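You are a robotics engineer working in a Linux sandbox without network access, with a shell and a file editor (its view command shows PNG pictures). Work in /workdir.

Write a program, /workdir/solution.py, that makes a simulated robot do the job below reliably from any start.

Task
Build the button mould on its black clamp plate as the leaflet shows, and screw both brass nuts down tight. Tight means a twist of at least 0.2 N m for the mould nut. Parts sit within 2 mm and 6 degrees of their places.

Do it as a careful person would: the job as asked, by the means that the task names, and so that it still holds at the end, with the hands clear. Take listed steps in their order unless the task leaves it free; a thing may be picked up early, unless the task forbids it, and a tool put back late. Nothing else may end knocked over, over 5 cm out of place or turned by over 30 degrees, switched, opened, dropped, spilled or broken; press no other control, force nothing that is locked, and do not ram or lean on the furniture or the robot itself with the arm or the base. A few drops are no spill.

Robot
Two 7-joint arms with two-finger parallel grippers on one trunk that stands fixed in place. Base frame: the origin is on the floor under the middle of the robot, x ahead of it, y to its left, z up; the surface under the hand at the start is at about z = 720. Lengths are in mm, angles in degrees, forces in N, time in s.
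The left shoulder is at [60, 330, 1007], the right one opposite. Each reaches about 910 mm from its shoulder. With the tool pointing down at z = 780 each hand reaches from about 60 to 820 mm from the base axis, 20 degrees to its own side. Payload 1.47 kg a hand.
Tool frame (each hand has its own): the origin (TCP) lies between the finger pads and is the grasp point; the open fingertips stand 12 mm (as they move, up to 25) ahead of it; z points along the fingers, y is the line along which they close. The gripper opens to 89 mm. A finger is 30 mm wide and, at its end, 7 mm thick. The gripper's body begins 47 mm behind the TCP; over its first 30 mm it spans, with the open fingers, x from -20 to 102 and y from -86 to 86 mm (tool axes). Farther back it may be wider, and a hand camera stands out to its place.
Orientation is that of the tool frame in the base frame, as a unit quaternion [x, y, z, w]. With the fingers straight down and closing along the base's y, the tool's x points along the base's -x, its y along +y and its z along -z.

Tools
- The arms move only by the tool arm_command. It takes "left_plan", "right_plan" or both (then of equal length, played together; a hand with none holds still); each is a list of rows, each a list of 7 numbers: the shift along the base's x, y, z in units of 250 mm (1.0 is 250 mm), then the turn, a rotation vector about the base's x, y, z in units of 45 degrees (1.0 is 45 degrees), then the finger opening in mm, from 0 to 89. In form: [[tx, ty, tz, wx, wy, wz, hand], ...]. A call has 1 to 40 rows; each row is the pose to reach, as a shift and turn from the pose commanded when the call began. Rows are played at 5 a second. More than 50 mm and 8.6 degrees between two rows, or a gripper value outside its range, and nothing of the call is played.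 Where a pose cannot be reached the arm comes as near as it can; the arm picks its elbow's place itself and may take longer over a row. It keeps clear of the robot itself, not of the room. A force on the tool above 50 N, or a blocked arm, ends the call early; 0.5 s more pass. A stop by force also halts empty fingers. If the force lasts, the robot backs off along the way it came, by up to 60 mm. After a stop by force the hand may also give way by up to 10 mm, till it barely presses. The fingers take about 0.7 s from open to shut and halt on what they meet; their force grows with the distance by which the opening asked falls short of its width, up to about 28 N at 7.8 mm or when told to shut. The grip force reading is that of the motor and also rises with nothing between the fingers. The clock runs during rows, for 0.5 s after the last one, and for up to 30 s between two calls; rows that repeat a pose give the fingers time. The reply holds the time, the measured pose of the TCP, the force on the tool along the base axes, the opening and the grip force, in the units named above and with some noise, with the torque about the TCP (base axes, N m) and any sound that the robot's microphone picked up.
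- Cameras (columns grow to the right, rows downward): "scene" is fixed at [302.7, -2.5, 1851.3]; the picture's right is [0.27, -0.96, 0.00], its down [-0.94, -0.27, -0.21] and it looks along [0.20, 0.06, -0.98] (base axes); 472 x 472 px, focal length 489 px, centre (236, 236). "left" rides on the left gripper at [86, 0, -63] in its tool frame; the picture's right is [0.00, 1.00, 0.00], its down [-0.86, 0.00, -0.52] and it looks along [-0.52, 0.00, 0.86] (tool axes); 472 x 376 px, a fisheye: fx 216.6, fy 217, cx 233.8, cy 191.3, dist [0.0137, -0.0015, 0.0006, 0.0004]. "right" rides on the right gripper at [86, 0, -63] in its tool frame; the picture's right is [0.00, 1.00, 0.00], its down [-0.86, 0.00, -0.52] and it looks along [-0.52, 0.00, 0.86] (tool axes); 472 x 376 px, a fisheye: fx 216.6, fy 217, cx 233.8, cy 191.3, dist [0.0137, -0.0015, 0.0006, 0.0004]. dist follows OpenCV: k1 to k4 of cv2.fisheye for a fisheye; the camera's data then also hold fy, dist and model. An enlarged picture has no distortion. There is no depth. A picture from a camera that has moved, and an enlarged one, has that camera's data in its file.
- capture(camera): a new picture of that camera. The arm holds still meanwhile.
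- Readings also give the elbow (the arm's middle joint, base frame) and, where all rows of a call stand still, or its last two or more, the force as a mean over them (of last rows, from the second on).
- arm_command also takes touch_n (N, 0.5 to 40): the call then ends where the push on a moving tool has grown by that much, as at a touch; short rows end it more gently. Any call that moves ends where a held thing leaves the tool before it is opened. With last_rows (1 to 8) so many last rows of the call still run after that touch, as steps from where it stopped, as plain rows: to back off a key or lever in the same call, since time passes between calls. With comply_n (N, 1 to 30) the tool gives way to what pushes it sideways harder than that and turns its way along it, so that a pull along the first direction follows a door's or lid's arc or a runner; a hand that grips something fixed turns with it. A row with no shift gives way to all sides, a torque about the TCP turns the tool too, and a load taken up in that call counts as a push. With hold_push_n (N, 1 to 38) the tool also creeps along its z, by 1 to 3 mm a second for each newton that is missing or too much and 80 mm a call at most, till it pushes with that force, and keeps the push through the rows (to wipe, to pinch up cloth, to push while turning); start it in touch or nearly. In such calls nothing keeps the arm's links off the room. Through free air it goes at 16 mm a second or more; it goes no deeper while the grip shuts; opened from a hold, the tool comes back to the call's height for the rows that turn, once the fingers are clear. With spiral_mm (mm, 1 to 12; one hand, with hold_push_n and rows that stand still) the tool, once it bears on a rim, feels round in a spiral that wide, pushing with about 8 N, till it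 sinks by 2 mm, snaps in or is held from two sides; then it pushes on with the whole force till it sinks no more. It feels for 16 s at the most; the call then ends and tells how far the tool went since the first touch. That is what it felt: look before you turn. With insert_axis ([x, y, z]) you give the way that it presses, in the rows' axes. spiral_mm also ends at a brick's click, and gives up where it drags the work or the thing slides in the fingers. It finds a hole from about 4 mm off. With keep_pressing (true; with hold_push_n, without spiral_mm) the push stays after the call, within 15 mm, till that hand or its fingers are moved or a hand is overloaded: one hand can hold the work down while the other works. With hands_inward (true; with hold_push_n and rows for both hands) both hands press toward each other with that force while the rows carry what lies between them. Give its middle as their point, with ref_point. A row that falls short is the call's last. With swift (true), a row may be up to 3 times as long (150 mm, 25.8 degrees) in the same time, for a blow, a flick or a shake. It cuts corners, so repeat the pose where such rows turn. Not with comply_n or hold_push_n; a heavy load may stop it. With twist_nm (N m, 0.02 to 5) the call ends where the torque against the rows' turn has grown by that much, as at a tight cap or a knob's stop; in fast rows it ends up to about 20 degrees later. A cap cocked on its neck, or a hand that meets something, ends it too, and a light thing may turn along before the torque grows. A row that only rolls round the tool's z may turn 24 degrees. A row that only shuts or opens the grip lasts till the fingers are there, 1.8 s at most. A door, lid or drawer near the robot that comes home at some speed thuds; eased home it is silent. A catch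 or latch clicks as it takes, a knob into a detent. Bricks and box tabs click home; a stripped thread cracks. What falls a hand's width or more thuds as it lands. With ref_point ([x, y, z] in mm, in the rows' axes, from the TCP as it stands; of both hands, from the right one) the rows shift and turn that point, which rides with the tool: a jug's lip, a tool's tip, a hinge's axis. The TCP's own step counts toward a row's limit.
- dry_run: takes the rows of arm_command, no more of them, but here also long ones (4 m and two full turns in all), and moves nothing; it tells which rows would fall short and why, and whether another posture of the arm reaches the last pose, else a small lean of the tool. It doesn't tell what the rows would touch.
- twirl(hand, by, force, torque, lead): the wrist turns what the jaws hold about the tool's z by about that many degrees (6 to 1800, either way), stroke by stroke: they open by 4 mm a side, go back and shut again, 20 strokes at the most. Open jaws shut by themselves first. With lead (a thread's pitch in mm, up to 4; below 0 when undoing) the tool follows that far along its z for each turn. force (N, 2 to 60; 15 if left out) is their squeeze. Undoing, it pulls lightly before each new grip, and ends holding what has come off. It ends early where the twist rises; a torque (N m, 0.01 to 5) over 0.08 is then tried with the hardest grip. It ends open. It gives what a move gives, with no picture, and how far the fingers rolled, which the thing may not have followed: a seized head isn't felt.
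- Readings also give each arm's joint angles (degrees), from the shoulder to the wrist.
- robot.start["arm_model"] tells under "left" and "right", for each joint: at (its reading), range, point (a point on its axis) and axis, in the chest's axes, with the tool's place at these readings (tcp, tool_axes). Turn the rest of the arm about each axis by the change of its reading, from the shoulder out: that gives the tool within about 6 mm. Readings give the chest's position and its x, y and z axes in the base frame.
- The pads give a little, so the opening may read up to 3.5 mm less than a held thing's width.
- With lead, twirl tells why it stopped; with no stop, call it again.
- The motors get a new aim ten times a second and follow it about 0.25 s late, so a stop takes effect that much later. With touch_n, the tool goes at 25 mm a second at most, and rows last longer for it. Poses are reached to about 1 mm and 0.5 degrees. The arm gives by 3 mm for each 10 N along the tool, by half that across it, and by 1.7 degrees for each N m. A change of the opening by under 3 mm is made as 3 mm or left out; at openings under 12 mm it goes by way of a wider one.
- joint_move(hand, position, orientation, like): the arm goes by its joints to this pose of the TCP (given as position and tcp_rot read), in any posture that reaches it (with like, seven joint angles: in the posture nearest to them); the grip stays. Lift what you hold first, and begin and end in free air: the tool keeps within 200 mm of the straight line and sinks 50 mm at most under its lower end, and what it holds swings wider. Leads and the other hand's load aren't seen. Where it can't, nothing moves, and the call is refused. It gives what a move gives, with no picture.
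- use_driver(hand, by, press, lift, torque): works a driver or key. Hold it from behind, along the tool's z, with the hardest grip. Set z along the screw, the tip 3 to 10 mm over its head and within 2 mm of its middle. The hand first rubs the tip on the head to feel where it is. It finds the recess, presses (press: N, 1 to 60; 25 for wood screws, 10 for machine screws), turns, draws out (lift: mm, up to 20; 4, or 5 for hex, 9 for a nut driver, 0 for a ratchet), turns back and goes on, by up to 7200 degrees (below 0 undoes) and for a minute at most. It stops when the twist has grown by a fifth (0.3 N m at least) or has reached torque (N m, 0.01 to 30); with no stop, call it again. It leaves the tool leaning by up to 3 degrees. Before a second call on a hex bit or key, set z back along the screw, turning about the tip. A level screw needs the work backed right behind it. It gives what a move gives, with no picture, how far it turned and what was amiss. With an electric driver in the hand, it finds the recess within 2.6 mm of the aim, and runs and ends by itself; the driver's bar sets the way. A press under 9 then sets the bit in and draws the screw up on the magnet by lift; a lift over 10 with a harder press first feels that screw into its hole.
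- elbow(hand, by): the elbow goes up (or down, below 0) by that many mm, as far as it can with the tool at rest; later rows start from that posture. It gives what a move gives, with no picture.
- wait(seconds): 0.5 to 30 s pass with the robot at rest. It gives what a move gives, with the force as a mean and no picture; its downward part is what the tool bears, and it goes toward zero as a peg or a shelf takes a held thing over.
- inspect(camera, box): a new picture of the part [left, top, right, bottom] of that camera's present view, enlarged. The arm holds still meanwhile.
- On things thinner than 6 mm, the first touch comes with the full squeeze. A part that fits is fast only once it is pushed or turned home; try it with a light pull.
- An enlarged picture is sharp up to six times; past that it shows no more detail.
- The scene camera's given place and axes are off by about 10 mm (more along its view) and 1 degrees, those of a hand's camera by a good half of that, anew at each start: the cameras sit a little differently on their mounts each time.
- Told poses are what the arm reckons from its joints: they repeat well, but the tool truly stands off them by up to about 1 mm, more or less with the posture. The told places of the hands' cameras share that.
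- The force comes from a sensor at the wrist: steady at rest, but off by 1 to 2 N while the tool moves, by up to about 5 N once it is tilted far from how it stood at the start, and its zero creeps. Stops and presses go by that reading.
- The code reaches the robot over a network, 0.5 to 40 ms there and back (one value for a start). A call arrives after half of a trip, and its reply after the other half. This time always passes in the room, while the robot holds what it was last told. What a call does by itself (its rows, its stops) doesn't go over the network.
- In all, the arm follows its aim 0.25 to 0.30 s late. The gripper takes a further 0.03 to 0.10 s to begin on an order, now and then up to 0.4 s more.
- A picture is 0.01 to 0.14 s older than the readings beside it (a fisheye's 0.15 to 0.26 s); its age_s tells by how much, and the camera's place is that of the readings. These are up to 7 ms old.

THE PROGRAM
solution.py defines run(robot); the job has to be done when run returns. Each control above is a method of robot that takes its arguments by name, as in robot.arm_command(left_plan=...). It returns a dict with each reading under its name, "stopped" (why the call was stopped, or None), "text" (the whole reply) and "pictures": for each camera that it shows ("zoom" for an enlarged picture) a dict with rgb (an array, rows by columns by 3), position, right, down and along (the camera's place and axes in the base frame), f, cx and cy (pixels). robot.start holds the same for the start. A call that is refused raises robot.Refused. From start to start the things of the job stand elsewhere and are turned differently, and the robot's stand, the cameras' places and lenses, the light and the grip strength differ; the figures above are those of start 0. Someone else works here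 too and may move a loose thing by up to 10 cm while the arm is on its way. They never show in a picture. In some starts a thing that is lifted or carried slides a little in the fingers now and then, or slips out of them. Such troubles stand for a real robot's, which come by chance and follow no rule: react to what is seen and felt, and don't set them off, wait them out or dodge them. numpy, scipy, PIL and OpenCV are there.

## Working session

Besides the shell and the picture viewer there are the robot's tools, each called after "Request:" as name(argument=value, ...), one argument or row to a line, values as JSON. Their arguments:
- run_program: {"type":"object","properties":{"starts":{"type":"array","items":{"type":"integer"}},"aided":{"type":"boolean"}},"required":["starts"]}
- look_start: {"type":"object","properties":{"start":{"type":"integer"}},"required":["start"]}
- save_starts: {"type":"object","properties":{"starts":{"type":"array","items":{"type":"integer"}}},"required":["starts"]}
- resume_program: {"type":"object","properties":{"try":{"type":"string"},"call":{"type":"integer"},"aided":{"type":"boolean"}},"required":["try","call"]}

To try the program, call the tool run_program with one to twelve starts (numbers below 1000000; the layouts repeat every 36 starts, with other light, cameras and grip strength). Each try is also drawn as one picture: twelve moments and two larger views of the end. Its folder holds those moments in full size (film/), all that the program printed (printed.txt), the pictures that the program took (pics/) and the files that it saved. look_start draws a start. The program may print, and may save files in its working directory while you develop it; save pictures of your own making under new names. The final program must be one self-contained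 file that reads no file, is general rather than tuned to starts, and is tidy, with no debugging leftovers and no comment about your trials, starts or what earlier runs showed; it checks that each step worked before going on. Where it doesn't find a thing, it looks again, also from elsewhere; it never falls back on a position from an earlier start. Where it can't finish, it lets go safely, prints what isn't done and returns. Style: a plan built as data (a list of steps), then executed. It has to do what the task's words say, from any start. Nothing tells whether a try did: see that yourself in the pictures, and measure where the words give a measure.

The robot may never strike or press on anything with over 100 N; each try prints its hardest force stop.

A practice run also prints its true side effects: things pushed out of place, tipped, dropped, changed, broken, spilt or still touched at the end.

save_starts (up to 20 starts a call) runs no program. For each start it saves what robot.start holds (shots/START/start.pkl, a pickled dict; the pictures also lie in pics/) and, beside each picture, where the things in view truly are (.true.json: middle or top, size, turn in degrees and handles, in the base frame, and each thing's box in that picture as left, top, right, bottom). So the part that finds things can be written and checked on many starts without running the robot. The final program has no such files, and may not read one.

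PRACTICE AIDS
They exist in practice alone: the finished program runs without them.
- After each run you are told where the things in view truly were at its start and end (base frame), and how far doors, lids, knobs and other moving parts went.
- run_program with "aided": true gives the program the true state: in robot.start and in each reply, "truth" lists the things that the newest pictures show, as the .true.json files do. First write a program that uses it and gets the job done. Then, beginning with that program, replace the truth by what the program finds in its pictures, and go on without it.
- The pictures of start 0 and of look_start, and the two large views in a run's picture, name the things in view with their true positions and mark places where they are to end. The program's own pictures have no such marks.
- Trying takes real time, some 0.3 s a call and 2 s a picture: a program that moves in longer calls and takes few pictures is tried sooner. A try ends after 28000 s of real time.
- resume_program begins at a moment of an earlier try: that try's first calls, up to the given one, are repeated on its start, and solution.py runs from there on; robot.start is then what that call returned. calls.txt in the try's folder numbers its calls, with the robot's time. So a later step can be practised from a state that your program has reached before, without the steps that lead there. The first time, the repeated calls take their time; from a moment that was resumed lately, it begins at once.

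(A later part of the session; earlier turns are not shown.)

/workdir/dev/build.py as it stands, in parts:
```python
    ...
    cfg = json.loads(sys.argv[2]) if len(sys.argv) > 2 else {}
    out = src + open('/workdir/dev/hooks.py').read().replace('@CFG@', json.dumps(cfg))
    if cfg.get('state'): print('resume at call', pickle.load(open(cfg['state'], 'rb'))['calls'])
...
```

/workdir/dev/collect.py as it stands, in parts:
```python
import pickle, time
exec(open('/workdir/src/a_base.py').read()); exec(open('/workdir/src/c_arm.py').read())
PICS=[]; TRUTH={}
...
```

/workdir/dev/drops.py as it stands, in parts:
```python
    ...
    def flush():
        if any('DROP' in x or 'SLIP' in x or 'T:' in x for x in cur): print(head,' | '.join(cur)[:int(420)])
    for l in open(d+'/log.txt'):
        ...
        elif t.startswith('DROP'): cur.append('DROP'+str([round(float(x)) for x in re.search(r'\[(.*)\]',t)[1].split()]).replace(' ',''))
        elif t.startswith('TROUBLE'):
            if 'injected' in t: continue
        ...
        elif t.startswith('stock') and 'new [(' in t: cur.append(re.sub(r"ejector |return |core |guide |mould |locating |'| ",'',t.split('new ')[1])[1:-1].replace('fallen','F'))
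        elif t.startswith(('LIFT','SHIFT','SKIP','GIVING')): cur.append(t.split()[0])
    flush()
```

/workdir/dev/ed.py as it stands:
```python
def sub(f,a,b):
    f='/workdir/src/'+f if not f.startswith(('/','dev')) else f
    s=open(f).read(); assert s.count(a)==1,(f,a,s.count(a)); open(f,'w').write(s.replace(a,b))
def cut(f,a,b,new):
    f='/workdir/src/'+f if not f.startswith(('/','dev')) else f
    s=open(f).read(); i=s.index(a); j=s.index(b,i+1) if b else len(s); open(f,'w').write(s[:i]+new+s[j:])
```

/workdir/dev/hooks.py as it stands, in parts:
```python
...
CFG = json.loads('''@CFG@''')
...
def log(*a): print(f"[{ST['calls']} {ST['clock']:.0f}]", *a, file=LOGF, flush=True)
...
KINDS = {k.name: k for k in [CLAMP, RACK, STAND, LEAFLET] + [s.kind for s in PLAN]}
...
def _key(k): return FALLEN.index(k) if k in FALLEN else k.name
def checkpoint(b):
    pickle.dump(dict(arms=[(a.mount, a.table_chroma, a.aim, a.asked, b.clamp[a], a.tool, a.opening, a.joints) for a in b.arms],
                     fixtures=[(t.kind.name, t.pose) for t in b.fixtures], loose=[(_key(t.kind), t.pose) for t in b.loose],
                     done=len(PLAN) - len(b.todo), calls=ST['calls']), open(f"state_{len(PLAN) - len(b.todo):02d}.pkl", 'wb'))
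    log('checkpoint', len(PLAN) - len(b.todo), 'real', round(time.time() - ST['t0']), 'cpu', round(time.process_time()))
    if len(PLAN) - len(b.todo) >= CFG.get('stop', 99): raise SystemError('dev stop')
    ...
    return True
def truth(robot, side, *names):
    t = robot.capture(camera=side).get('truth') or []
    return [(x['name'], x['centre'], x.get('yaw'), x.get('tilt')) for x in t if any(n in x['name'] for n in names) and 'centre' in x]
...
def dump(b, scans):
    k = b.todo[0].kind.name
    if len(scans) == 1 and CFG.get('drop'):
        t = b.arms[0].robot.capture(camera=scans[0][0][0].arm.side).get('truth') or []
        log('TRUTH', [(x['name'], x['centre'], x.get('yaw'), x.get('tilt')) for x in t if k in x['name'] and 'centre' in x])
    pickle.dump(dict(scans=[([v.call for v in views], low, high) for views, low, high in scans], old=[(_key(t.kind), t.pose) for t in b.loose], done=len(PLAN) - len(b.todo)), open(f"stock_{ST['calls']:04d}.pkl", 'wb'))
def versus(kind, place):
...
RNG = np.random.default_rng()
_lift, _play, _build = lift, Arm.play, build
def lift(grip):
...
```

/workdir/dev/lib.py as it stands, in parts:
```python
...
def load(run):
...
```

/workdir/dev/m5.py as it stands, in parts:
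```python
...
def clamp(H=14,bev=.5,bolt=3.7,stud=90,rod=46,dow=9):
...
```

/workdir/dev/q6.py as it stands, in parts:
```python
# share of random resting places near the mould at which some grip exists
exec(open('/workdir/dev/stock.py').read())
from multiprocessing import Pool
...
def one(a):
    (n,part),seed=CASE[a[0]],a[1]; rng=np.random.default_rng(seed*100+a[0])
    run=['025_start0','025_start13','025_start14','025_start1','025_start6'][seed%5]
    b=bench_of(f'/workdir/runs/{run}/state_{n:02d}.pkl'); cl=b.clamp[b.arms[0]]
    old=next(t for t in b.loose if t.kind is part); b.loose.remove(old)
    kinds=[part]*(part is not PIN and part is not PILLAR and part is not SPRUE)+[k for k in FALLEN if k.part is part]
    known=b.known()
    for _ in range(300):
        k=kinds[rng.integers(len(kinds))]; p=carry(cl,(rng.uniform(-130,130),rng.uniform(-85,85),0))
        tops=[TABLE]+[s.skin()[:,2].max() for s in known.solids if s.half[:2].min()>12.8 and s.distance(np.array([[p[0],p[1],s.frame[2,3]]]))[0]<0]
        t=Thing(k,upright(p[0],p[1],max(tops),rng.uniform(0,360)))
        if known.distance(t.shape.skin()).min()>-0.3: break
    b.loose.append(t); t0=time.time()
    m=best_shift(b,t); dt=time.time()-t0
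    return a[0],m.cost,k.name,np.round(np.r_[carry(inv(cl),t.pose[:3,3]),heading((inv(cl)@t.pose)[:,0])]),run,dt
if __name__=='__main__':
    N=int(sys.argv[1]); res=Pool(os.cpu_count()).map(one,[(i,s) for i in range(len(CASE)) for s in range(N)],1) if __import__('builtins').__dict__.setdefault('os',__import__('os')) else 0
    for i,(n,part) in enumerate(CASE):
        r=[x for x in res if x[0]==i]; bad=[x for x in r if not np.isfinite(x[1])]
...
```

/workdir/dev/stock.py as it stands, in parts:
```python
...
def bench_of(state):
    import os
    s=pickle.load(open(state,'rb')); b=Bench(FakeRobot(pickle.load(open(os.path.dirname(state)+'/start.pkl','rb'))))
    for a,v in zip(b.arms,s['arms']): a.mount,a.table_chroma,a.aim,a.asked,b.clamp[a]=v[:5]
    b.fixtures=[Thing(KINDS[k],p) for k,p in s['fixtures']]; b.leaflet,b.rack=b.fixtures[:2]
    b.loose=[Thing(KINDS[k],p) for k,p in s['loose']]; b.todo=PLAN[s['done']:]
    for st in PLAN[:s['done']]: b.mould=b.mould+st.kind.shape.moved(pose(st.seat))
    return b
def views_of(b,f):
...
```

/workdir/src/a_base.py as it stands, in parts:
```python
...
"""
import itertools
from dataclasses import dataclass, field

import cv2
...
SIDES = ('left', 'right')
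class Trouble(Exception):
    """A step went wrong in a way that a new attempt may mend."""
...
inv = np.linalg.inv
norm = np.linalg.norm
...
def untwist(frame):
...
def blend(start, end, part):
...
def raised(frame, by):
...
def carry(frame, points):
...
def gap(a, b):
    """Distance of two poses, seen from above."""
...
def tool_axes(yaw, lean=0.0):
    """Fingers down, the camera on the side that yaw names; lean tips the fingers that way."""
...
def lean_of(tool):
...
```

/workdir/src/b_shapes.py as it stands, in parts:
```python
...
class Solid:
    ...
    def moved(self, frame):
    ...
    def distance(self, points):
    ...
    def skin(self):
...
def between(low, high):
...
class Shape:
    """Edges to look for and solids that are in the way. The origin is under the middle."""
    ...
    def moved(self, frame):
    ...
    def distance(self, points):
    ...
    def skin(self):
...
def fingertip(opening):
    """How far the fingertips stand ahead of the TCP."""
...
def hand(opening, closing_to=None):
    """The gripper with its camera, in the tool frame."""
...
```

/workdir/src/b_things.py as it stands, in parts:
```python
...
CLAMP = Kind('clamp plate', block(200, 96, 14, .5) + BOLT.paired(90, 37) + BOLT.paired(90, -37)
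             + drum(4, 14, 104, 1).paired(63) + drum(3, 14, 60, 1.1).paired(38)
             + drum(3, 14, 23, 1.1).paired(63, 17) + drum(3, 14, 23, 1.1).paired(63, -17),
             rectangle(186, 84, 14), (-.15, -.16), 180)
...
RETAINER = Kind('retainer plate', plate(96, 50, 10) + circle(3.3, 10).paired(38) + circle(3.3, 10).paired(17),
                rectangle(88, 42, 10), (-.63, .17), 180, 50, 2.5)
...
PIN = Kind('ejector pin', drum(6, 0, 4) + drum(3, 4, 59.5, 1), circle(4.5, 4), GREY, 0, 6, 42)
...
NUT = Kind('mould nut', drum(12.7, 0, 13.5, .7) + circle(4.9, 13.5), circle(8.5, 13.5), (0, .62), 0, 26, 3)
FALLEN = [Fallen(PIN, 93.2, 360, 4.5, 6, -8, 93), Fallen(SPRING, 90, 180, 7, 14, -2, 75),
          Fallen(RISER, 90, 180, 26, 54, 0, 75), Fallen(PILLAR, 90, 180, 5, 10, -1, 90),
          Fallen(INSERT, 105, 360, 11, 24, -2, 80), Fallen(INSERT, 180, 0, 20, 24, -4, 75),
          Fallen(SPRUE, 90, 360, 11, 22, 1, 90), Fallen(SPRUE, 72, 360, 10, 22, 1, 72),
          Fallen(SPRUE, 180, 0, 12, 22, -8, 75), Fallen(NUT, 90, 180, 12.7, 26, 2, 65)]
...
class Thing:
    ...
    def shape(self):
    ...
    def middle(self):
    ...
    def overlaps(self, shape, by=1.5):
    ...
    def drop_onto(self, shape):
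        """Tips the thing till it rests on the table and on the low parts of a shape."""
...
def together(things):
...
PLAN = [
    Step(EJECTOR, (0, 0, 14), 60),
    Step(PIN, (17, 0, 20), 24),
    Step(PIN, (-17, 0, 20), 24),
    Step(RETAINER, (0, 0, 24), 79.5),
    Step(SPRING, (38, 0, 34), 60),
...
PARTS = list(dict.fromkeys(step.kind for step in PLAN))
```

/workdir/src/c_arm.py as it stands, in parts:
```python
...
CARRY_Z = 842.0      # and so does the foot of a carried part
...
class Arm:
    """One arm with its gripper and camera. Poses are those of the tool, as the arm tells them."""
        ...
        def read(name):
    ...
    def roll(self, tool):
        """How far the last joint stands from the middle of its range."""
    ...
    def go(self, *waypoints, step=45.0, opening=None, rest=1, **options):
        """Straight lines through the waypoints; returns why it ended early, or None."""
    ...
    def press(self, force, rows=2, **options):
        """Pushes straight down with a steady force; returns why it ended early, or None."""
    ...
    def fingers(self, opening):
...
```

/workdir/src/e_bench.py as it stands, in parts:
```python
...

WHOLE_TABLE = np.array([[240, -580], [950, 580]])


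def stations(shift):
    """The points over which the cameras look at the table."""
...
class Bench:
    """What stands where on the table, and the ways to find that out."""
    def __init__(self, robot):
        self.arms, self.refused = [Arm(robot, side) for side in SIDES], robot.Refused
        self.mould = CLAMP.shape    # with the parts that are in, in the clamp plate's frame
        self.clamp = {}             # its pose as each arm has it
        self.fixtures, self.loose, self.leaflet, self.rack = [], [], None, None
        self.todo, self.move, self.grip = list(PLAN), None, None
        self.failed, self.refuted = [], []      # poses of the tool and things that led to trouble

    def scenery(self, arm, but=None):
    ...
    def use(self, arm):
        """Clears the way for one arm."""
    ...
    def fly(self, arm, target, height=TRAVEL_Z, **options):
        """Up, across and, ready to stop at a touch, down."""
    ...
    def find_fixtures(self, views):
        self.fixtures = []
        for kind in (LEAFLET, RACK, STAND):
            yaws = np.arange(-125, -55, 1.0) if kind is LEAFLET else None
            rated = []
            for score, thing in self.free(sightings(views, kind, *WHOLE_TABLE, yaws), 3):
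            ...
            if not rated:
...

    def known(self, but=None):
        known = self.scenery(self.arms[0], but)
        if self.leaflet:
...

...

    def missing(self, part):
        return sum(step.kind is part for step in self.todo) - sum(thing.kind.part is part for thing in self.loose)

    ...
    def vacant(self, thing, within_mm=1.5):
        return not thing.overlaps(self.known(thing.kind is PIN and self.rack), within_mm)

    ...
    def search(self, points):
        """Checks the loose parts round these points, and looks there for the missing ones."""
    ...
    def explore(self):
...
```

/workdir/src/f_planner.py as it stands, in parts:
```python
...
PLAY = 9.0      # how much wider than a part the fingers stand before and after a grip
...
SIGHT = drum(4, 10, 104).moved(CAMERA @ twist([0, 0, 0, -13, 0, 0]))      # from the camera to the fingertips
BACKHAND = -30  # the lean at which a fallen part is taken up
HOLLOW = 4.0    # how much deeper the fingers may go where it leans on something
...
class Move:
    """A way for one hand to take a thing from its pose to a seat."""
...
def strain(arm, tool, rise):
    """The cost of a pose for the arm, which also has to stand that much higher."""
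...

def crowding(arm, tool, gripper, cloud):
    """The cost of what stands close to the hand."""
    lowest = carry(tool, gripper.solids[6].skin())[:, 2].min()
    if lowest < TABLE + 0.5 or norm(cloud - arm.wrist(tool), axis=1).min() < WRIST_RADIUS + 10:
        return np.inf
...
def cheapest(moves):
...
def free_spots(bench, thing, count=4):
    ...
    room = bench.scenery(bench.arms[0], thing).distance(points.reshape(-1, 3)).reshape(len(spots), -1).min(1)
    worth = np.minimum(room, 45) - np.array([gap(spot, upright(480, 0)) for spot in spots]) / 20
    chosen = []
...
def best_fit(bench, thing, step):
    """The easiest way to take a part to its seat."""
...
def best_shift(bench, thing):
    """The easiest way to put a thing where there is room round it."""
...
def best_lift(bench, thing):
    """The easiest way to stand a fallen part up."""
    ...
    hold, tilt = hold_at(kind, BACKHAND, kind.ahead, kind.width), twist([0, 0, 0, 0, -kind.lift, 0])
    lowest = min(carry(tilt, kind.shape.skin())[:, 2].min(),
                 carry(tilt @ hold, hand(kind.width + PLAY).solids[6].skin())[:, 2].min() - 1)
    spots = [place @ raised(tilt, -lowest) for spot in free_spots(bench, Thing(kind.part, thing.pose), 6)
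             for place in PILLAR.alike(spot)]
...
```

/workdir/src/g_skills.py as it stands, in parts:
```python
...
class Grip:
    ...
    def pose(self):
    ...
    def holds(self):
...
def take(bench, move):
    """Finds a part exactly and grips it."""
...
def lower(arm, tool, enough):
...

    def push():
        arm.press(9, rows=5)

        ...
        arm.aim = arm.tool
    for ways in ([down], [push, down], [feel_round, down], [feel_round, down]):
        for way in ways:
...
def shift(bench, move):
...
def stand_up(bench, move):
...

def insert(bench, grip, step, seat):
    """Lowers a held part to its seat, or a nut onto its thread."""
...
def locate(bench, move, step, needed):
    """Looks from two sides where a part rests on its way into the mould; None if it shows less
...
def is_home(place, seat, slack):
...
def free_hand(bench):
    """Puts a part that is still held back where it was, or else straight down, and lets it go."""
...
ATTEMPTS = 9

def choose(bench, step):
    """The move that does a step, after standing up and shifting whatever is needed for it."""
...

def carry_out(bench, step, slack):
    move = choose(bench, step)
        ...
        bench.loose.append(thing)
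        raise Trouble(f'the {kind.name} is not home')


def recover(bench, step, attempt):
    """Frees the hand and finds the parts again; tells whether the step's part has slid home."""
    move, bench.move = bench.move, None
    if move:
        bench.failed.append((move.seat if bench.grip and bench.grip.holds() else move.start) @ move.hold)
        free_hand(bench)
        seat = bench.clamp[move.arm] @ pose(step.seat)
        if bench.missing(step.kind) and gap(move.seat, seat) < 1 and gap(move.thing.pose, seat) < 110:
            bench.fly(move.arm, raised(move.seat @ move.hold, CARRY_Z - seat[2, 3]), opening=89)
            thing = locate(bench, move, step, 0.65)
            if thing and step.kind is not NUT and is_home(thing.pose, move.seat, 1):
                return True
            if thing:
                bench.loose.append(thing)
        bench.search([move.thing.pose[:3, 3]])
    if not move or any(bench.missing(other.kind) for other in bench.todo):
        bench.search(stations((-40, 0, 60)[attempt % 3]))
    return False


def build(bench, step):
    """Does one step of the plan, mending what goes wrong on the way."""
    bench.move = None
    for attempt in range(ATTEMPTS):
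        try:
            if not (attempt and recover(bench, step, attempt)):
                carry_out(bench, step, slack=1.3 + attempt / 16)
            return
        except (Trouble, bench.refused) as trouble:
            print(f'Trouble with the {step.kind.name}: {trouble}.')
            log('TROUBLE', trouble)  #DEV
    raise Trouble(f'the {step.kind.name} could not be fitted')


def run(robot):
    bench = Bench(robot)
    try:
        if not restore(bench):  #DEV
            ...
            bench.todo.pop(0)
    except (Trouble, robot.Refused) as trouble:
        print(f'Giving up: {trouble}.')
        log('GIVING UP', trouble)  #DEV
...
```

```bash
cd /workdir; cat > /tmp/e.py <<'E'
import sys; sys.path.insert(0,'/workdir/dev')
from ed import *
sub('f_planner.py',"""    lowest = carry(tool, gripper.solids[6].skin())[:, 2].min()
""","""    lowest = lowest_tip(tool, gripper)
""")
sub('f_planner.py','''def crowding(arm, tool, gripper, cloud):''','''def lowest_tip(tool, gripper):
    return carry(tool, Shape(solids=gripper.solids[6:12:5]).skin())[:, 2].min()


def crowding(arm, tool, gripper, cloud):''')
sub('f_planner.py',"""    lowest = min(carry(tilt, kind.shape.skin())[:, 2].min(),
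                 carry(tilt @ hold, hand(kind.width + PLAY).solids[6].skin())[:, 2].min() - 1)
""","""    lowest = min(carry(tilt, kind.shape.skin())[:, 2].min(), lowest_tip(tilt @ hold, hand(kind.width + PLAY)) - 1)
""")
E
python /tmp/e.py; time python dev/q6.py 20
```

```text
1 ejector pin 17/20 t 2.8 5.2 F[-119,81,0,125]s13 F[-78,19,14,-98]s6 F[-75,-84,0,-156]s13
2 ejector pin 17/20 t 3.3 7.7 F[104,79,0,-130]s6 F[-73,42,14,-53]s1 F[92,15,14,-28]s6
4 return spring 18/20 t 4.8 21.3 U[-116,54,0,20]s13 F[110,35,0,-105]s13
5 return spring 18/20 t 3.3 12.8 F[114,-38,0,-128]s6 F[67,-69,0,9]s1
6 riser block 19/20 t 3.4 8.6 F[51,-75,0,-100]s13
7 riser block 19/20 t 3.7 10.9 F[7,-77,0,-180]s1
10 core insert 16/20 t 2.9 9.5 F[-41,-22,68,45]s0 F[-119,-64,0,77]s13 F[39,-11,68,59]s1 F[36,-40,14,101]s13
12 guide pillar 19/20 t 2.5 9.5 F[44,-77,0,114]s6
14 sprue bush 16/20 t 5.2 13.4 F[-73,74,0,-36]s0 F[-65,-41,14,-14]s1 F[-30,-41,14,-7]s13 F[-39,39,14,27]s14
15 locating ring 19/20 t 3.3 10.0 U[87,-77,0,128]s6
16 mould nut 14/20 t 5.2 17.0 U[54,-78,0,-46]s6 U[-20,-82,0,-69]s13 F[54,-79,0,-35]s6 U[0,-45,14,147]s6 U[27,-71,0,161]s13
real	6m49.263s
user	13m20.124s
sys	0m3.834s
```

```bash
cd /workdir; cp -r src /tmp/src_bak_1600; cat > /tmp/e.py <<'E'
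import sys; sys.path.insert(0,'/workdir/dev')
from ed import *
sub('a_base.py',"import itertools\n","import itertools\nfrom collections import Counter\n")
sub('e_bench.py',"""        self.mould = CLAMP.shape    # with the parts that are in, in the clamp plate's frame
        self.clamp = {}             # its pose as each arm has it
        self.fixtures, self.loose, self.leaflet, self.rack = [], [], None, None
        self.todo, self.move, self.grip = list(PLAN), None, None
        self.failed, self.refuted = [], []      # poses of the tool and things that led to trouble
""","""        self.clamp = {}             # the clamp plate's pose as each arm has it
        self.done = {}              # for each step that is done, the move that did it
        self.fixtures, self.loose, self.leaflet, self.rack = [], [], None, None
        self.move, self.grip = None, None       # what is under way
        self.failed, self.refuted = [], []      # poses of the tool and things that led to trouble

    @property
    def todo(self):
        return [step for step in PLAN if step not in self.done]

    @property
    def mould(self):
        \"\"\"The clamp plate with the parts that are in, in its own frame.\"\"\"
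        return sum((step.kind.shape.moved(pose(step.seat)) for step in self.done), CLAMP.shape)
""")
cut('e_bench.py',"    def known(self, but=None):","    def missing(",'''    def printed(self, thing):
        """Whether a sighting may be just a picture on the leaflet."""
        return self.leaflet is not None and BEHIND_LEAFLET.moved(self.leaflet.pose).distance([thing.middle])[0] < 0

    def free(self, seen, count, dropped=False):
        """The first sightings that do not lie in something known; dropped things may lean on it."""
        known, kept = self.scenery(self.arms[0]), []
        for score, thing in seen:
            if dropped and known.distance([thing.middle])[0] > 0:
                thing.drop_onto(known)
            if not thing.overlaps(known, 4 if dropped else 1.5) and not self.printed(thing):
                kept.append((score, thing))
            if len(kept) == count:
                break
        return kept

''')
sub('e_bench.py',"self.known(thing.kind is PIN and self.rack)","self.scenery(self.arms[0], thing.kind is PIN and self.rack)")
sub('e_bench.py',"WHOLE_TABLE = np.array([[240, -580], [950, 580]])\n","WHOLE_TABLE = np.array([[240, -580], [950, 580]])\nBEHIND_LEAFLET = between((-235, -3, -10), (235, 400, 300))\n")
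sub('e_bench.py',"        self.fixtures = []\n        for kind","        self.fixtures, self.leaflet = [], None\n        for kind")
open('/workdir/src/f_planner.py','a').write('''

def best_push(bench, thing):
    """The easiest way to push a thing, with shut fingers, to where it has more room."""
    best, shape, gripper = Move(), thing.shape, hand(0)
    skin = shape.skin()
    behind = pose((*thing.middle[:2], skin[:, 2].min() + 2.5 + fingertip(0)))
    for arm in bench.arms:
        cloud = bench.scenery(arm, thing).skin()
        walls = cloud[cloud[:, 2] > skin[:, 2].min() + 3]
        for turn in (upright(0, 0, 0, bearing) for bearing in range(0, 360, 15)):
            ways = [pose(by * turn[:3, 0]) for by in range(0, 61, 10)]
            rooms = np.array([shape.moved(way).distance(walls).min() for way in ways])
            rooms = rooms[np.minimum.accumulate(rooms) > min(rooms[0], 0) - 1]
            for yaw, aside in itertools.product((0, 90, 180, 270), (0, -9, 9) * (len(rooms) > 2)):
                tools = (behind @ turn @ pose((-back, aside, 0), tool_axes(yaw)) for back in range(10, 200, 2))
                tool = next(tool for tool in tools if gripper.moved(tool).distance(skin).min() > 3)
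                effort = 0
                for count, (way, room) in enumerate(zip(ways, rooms)):
                    effort = max(effort, strain(arm, way @ tool, 40) + crowding(arm, way @ tool, gripper, cloud))
                    cost = effort - min(room, 30) - 2 * count + gap(way @ thing.pose, MIDDLE) / 10
                    if effort == np.inf:
                        break
                    if count > 1 and cost < best.cost:
                        best = Move(cost, arm, thing, thing.pose, way @ thing.pose, inv(thing.pose) @ tool)
    return best
''')
sub('f_planner.py',"gap(spot, upright(480, 0))","gap(spot, MIDDLE)")
sub('f_planner.py',"BACKHAND = -30 ","MIDDLE = upright(480, 0)        # where both hands work most easily\nBACKHAND = -30 ")
sub('g_skills.py','''def insert(bench, grip, step, seat):''','''def push(bench, move):
    arm = bench.use(move.arm)
    bench.move = move
    bench.loose.remove(move.thing)
    bench.fly(arm, move.start @ move.hold, opening=0)
    arm.go(move.seat @ move.hold, step=4, touch_n=8)
    log('    pushed', (arm.tool - move.seat @ move.hold)[:3, 3], arm.force)  #DEV
    arm.move(blend(arm.aim, move.start @ move.hold, 0.2), step=4)
    bench.search([move.seat[:3, 3]])


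def insert(bench, grip, step, seat):''')
sub('g_skills.py',"""    def push():
        arm.press(9""","""    def bear_down():
        arm.press(9""")
sub('g_skills.py',"[push, down]","[bear_down, down]")
cut('g_skills.py',"def choose(bench, step):","def carry_out(",'''def make_room(bench, things):
    """Shifts a close neighbour of things that no hand can grip, or else pushes one of them."""
    neighbours = [other for other in bench.loose
                  if other not in things and together(things).distance(other.shape.skin()).min() < 45]
    for skill, planner, choices in ((shift, best_shift, neighbours), (push, best_push, things)):
        move = cheapest(planner(bench, thing) for thing in choices)
        if move.arm:
            log(skill.__name__.upper(), move.thing.kind.name, move.arm.side, untwist(move.start)[[0, 1, 2, 5]], 'to', untwist(move.seat)[[0, 1, 5]], round(move.cost, 1))  #DEV
            return skill(bench, move)
    bench.loose.remove(things[0])
    raise Trouble(f'no hand can get at the {things[0].kind.name}')


def choose(bench, step):
    """The move that does a step, after standing up and shifting whatever is needed for it."""
    for _ in range(12):
        strays = [thing for thing in bench.loose if thing.astray]
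        things = strays or [thing for thing in bench.loose if thing.kind is step.kind]
        if not things:
            raise Trouble(f'no {step.kind.name} was found')
        move = cheapest(best_fit(bench, thing, step) for thing in things if thing.kind is step.kind and len(strays) < 2)
        if move.cost < 20:
            return move
        lifting = cheapest(best_lift(bench, thing) for thing in things if isinstance(thing.kind, Fallen))
        shifting = cheapest(best_shift(bench, thing) for thing in things)
        log('CHOICE', round(move.cost, 1), round(lifting.cost, 1), round(shifting.cost, 1))  #DEV
        afterwards = best_fit(bench, Thing(step.kind, shifting.seat), step) if move.arm and shifting.arm else Move()
        if move.cost < min(lifting.cost, shifting.cost + afterwards.cost + 5):
            return move
        if lifting.cost < shifting.cost + 20:
            log('LIFT', lifting.thing.kind.name, lifting.arm.side, untwist(lifting.start), 'to', untwist(lifting.seat)[:3], 'roll', round(lifting.arm.roll(lifting.start @ lifting.hold)), round(lifting.arm.roll(lifting.seat @ lifting.hold)))  #DEV
            stand_up(bench, lifting)
        elif shifting.arm:
            log('SHIFT', shifting.thing.kind.name, shifting.arm.side, untwist(shifting.start)[[0, 1, 5]], 'lean', round(lean_of(shifting.hold)), 'to', untwist(shifting.seat)[[0, 1, 5]])  #DEV
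            shift(bench, shifting)
        else:
            make_room(bench, things)
    raise Trouble(f'the {step.kind.name} does not come to stand where a hand can take it')


''')
cut('g_skills.py',"""        raise Trouble(f'the {kind.name} is not home')""","    except (Trouble, robot.Refused) as trouble:\n        print(f'Giving up",'''        raise Trouble(f'the {kind.name} is not home')
    bench.done[step], bench.move = move, None


def review(bench, step, move):
    """Looks whether a step's part is in its seat, and notes the step as done or not."""
    bench.fly(bench.use(move.arm), raised(move.seat @ move.hold, CARRY_Z - move.seat[2, 3]), opening=89)
    bench.done.pop(step, None)
    thing = locate(bench, move, step, 0.65)
    if thing and step.kind is not NUT and is_home(thing.pose, move.seat, 1):
        bench.done[step] = move
    elif thing:
        bench.loose.append(thing)
    log('REVIEW', step.kind.name, step in bench.done, bool(thing))  #DEV


def recover(bench, step, attempt):
    """Frees the hand, sees what has become of the mould, and finds the parts again."""
    move, bench.move = bench.move, None
    if move:
        bench.failed.append((move.seat if bench.grip and bench.grip.holds() else move.start) @ move.hold)
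        free_hand(bench)
        seat = bench.clamp[move.arm] @ pose(step.seat)
        if bench.missing(step.kind) and gap(move.seat, seat) < 1 and gap(move.thing.pose, seat) < 110:
            review(bench, step, move)
    if any(other.kind is RETAINER for other in bench.todo):     # nothing holds the pins upright yet
        for other in [other for other in bench.done if other.kind is PIN]:
            review(bench, other, bench.done[other])
    if move:
        bench.search([move.thing.pose[:3, 3]])
    if not move or any(map(bench.missing, PARTS)):
        bench.search(stations((-40, 0, 60)[attempt % 3]))


def build(bench):
    """Works through the plan, mending what goes wrong on the way."""
    failures, in_order = Counter(), True
    while bench.todo:
        step = bench.todo[0]
        if failures[step] == ATTEMPTS:
            raise Trouble(f'the {step.kind.name} could not be fitted')
        in_order and checkpoint(bench)  #DEV
        try:
            if in_order:
                carry_out(bench, step, slack=1.3 + failures[step] / 16)
            else:
                recover(bench, step, failures[step])
            in_order = True
        except (Trouble, bench.refused) as trouble:
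            print(f'Trouble with the {step.kind.name}: {trouble}.')
            log('TROUBLE', trouble)  #DEV
            failures[step] += 'injected' not in str(trouble); in_order = False; continue  #DEV
            failures[step] += 1
            in_order = False


def run(robot):
    bench = Bench(robot)
    try:
        if not restore(bench):  #DEV
            bench.explore()
        build(bench)
''')
# dev hooks
cut('dev/hooks.py',"def checkpoint(b):","def truth(",'''def _moves(b): return {PLAN.index(s): (m.arm.side, m.start, m.seat, m.hold, m.width) for s, m in b.done.items()}
def checkpoint(b):
    n = PLAN.index(b.todo[0]); ST['bench'] = b
    if n in ST.setdefault('seen', set()): return
    ST['seen'].add(n)
    ST['armed'] = CFG.get('repeat', 1) * bool(CFG.get('drop')); ST['step'] = b.todo[0]
    pickle.dump(dict(arms=[(a.mount, a.table_chroma, a.aim, a.asked, b.clamp[a], a.tool, a.opening, a.joints) for a in b.arms],
                     fixtures=[(t.kind.name, t.pose) for t in b.fixtures], loose=[(_key(t.kind), t.pose) for t in b.loose],
                     done=n, moves=_moves(b), calls=ST['calls']), open(f"state_{n:02d}.pkl", 'wb'))
    log('checkpoint', n, 'real', round(time.time() - ST['t0']), 'cpu', round(time.process_time()))
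    if n >= CFG.get('stop', 99): raise SystemError('dev stop')
def restore(b):
    if not CFG.get('state'): return False
    s = pickle.load(open(CFG['state'], 'rb'))
    for a, v in zip(b.arms, s['arms']): a.mount, a.table_chroma, a.aim, a.asked, b.clamp[a] = v[:5]
    b.fixtures = [Thing(KINDS[k], p) for k, p in s['fixtures']]; b.leaflet, b.rack = b.fixtures[:2]
    b.loose = [Thing(KINDS[k], p) for k, p in s['loose']]; ST['calls'] = s['calls']
    b.done = {PLAN[i]: Move(0, b.arms[SIDES.index(m[0])], None, *m[1:]) for i, m in s['moves'].items()}
    return True
''')
sub('dev/hooks.py',"""    k = b.todo[0].kind.name
""","""    k = [p.name for p in PARTS if b.missing(p)] + [s.kind.name for s in b.todo[:1]]
""")
sub('dev/hooks.py',"if k in x['name'] and","if x['name'] in k and")
sub('dev/hooks.py',"done=len(PLAN) - len(b.todo)), open(f\"stock","done=[PLAN.index(s) for s in b.done]), open(f\"stock")
cut('dev/hooks.py',"_lift, _play, _build =",None,'''_insert, _play = insert, Arm.play
def insert(bench, grip, step, seat):
    if ST.get('armed') and step is ST['step'] and any(n in step.kind.name for n in CFG['drop']):
        ST['armed'] -= 1; ST['width'] = grip.width; ST['fuse'] = int(RNG.integers(2, CFG.get('rows', 17)))
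        if CFG.get('near'): ST['spot'] = (bench.clamp[grip.arm] @ pose(step.seat))[:2, 3], RNG.uniform(*CFG['near']); ST['fuse'] = 0
    _insert(bench, grip, step, seat)
def _play_drop(self, poses, opening=None, **options):
    if ST.get('fuse') is None or options:
        ST['fuse'] = None
        return _play(self, poses, opening, **options)
    if CFG.get('near'):
        d = [norm(p[:2, 3] - ST['spot'][0]) for p in poses]
        if max(p[2, 3] for p in poses) < 855 or min(d) > ST['spot'][1]: return _play(self, poses, opening, **options)
        ST['fuse'] = min(len(poses) - 1, 1 + next(i for i, x in enumerate(d) if x <= ST['spot'][1] and (poses[i][2, 3] > 855 or i == len(d) - 1)))
    if ST['fuse'] >= len(poses):
        ST['fuse'] -= len(poses); return _play(self, poses, opening, **options)
    k, ST['fuse'] = ST['fuse'], None
    rows = []
    poses = (poses + [poses[-1]] * 2)[:k + 3]
    for i, target in enumerate(poses):
        turn = Rotation.from_matrix(target[:3, :3] @ self.aim[:3, :3].T).as_rotvec(degrees=True)
        rows.append([*((target[:3, 3] - self.aim[:3, 3]) / 250), *(turn / 45), 0 if i < k else min(89, ST['width'] + 8)])
    self.take(self.robot.arm_command(**{f'{self.side}_plan': rows})); self.aim = poses[-1]
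    self.fingers(0); log('DROP at', poses[k][:3, 3], 'opening', self.opening)
    return 'injected drop'
if CFG.get('drop'): Arm.play = _play_drop; ATTEMPTS = CFG.get('attempts', 4)
''')
sub('dev/stock.py',"""; b.todo=PLAN[s['done']:]
    for st in PLAN[:s['done']]: b.mould=b.mould+st.kind.shape.moved(pose(st.seat))
""","""; b.done=dict.fromkeys(PLAN[:s['done']])
""")
sub('dev/q6.py',"known=b.known()","known=b.scenery(b.arms[0])")
sub('dev/q6.py',"    m=best_shift(b,t); dt=time.time()-t0\n","    m=best_shift(b,t)\n    if not m.arm:\n        t0=time.time(); m=best_push(b,t); print('push',k.name,np.round(carry(inv(cl),t.pose[:3,3])),round(m.cost,1),m.arm and np.round((inv(cl)@(m.seat-m.start))[:2,3]),round(time.time()-t0,1))\n    dt=time.time()-t0\n")
sub('dev/drops.py',"('LIFT','SHIFT','SKIP','GIVING')","('LIFT','SHIFT','PUSH','GIVING')")
sub('dev/drops.py',"        elif t.startswith('TROUBLE'):","""        elif t.startswith('TRUTH'):
            odd=[x for x in eval(t[6:]) if x[3] and 'plate' in x[0]]
            if odd and not (cur and cur[-1].startswith('true')): cur.append('true'+' '.join(f'{[round(v) for v in x[1]]}t{x[3]}'.replace(' ','') for x in odd))
        elif t.startswith('REVIEW') and (('pin' in t) != ('True True' in t)): cur.append(t.replace('ejector ','').replace('REVIEW ','R:')) if 'False False' not in t or 'pin' in t else 0
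        elif t.startswith('TROUBLE'):""")
sub('dev/drops.py',"int(420)","int(900)")
E
python /tmp/e.py; grep -n "\.known\b\|\.known(" src/*.py dev/*.py; python dev/build.py final && python dev/build.py dev '{"drop":["plate"],"repeat":5,"near":[5,90],"stop":14}'; time python dev/q6.py 10
```

```text
1676 lines
1840 lines
1 ejector pin 8/10 t 4.9 20.4 F[-119,81,0,125]s13 F[-75,-84,0,-156]s13
2 ejector pin 8/10 t 3.5 8.8 F[104,79,0,-130]s6 F[-73,42,14,-53]s1
4 return spring 10/10 t 4.4 14.2 
5 return spring 9/10 t 3.5 10.9 F[114,-38,0,-128]s6
6 riser block 9/10 t 2.3 7.9 F[51,-75,0,-100]s13
7 riser block 10/10 t 2.7 7.0 
10 core insert 9/10 t 5.3 16.4 F[-119,-64,0,77]s13
12 guide pillar 9/10 t 3.5 12.7 F[44,-77,0,114]s6
14 sprue bush 9/10 t 8.5 27.6 F[-65,-41,14,-14]s1
15 locating ring 10/10 t 2.8 8.6 
16 mould nut 7/10 t 9.9 24.6 U[54,-78,0,-46]s6 U[-20,-82,0,-69]s13 F[54,-79,0,-35]s6
real	5m2.420s
user	9m38.897s
sys	0m1.720s
```

```bash
cd /workdir; cat > /tmp/a.py <<'E'
exec(open('/workdir/dev/stock.py').read())
def case(run,n,k,x,y,z,yaw):
    b=bench_of(f'/workdir/runs/025_start{run}/state_{n:02d}.pkl'); cl=b.clamp[b.arms[0]]
    b.loose.remove(next(t for t in b.loose if t.kind is k.part))
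    t=Thing(k,cl@upright(x,y,z,yaw)); b.loose.append(t); t0=time.time()
    m=best_push(b,t)
    print(k.name,np.round(t.pose[:3,3]),round(m.cost,1),m.arm and np.round((inv(cl)@(m.seat-m.start))[:2,3]),round(time.time()-t0,1),[(o.kind.name,round(o.shape.distance(t.shape.skin()).min())) for o in b.loose+b.fixtures if o is not t and o.shape.distance(t.shape.skin()).min()<45])
case(13,1,FALLEN[0],-119,81,0,125)
case(1,2,FALLEN[0],-73,42,14,-53)
case(13,6,FALLEN[2],51,-75,0,-100)
case(1,14,FALLEN[6],-65,-41,14,-14)
case(13,14,FALLEN[6],-30,-41,14,-7)
case(13,16,NUT,-20,-82,0,-69)
case(0,10,FALLEN[4],-41,-22,68,45)
case(0,5,FALLEN[1],10,17,34,-46)
E
python /tmp/a.py
```

```text
fallen ejector pin [579. -69. 720.] inf None 8.2 [('cavity plate', 15), ('guide pillar', 27), ('mould nut', 6)]
fallen ejector pin [569.  27. 734.] inf None 6.9 []
fallen riser block [735. 101. 720.] inf None 7.5 [('guide pillar', 15), ('pin rack', 8)]
fallen sprue bush [652.  35. 734.] 12.3 [-20.  -0.] 17.8 []
fallen sprue bush [701.  20. 734.] 25.8 [-20.  -0.] 18.4 []
mould nut [742.  30. 720.] inf None 24.2 [('pin rack', 10)]
fallen core insert [632.   9. 788.] -24.5 [-58. -15.] 11.9 [('sprue bush', 41)]
fallen return spring [593.  60. 754.] -4.0 [-60.   0.] 6.3 []
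```

```bash
cd /workdir; cat > /tmp/e.py <<'E'
import sys; sys.path.insert(0,'/workdir/dev')
from ed import *
cut('f_planner.py',"def best_push(",None,'''def pushing_poses(arm, thing, turn):
    """Poses in reach with the shut fingers just behind a thing that is to go along the turn's x."""
    skin, gripper = thing.shape.skin(), hand(0)
    for yaw, lean, aside in itertools.product((0, 90, 180, 270), (0, 25), (0, -9, 9)):
        axes = tool_axes(yaw, lean)
        tip = pose((*thing.middle[:2], skin[:, 2].min() + 2.5 + 15 * axes[2, 0])) @ turn
        tools = [tip @ pose((-back, aside, 0) - fingertip(0) * axes[:, 2], axes) for back in range(12, 200, 3)]
        if strain(arm, tools[0], 40) < np.inf:
            yield next(tool for tool in tools if gripper.distance(carry(inv(tool), skin)).min() > 2.5)


def best_push(bench, thing):
    """The easiest way to push a thing, with shut fingers, to where it has more room."""
    best = Move()
    for arm in bench.arms:
        cloud = bench.scenery(arm, thing).skin()
        walls = cloud[cloud[:, 2] > thing.shape.skin()[:, 2].min() + 3]
        for turn in (upright(0, 0, 0, bearing) for bearing in range(0, 360, 15)):
            ways = [pose(by * turn[:3, 0]) for by in range(0, 61, 10)]
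            rooms = np.array([thing.shape.moved(way).distance(walls).min() for way in ways])
            rooms = rooms[np.minimum.accumulate(rooms) > min(rooms[0], 0) - 1]
            for tool in pushing_poses(arm, thing, turn) if len(rooms) > 2 else ():
                effort = 0
                for count, (way, room) in enumerate(zip(ways, rooms)):
                    effort = max(effort, strain(arm, way @ tool, 40) + crowding(arm, way @ tool, hand(0), cloud))
                    cost = effort - min(room, 30) - 2 * count + gap(way @ thing.pose, MIDDLE) / 10
                    if effort == np.inf:
                        break
                    if count > 1 and cost < best.cost:
                        best = Move(cost, arm, thing, thing.pose, way @ thing.pose, inv(thing.pose) @ tool)
    return best
''')
E
python /tmp/e.py; python /tmp/a.py; python dev/build.py dev '{"drop":["plate"],"repeat":5,"near":[5,90],"stop":14}'
```

```text
fallen ejector pin [579. -69. 720.] inf None 10.8 [('cavity plate', 15), ('guide pillar', 27), ('mould nut', 6)]
fallen ejector pin [569.  27. 734.] -34.4 [-30.  52.] 9.7 []
fallen riser block [735. 101. 720.] inf None 3.9 [('guide pillar', 15), ('pin rack', 8)]
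fallen sprue bush [652.  35. 734.] 12.3 [-20.  -0.] 26.0 []
fallen sprue bush [701.  20. 734.] 26.1 [-20.  -0.] 18.1 []
mould nut [742.  30. 720.] inf None 10.4 [('pin rack', 10)]
fallen core insert [632.   9. 788.] -24.5 [-58. -15.] 20.1 [('sprue bush', 41)]
fallen return spring [593.  60. 754.] -9.6 [-60.   0.] 12.6 []
1847 lines
```

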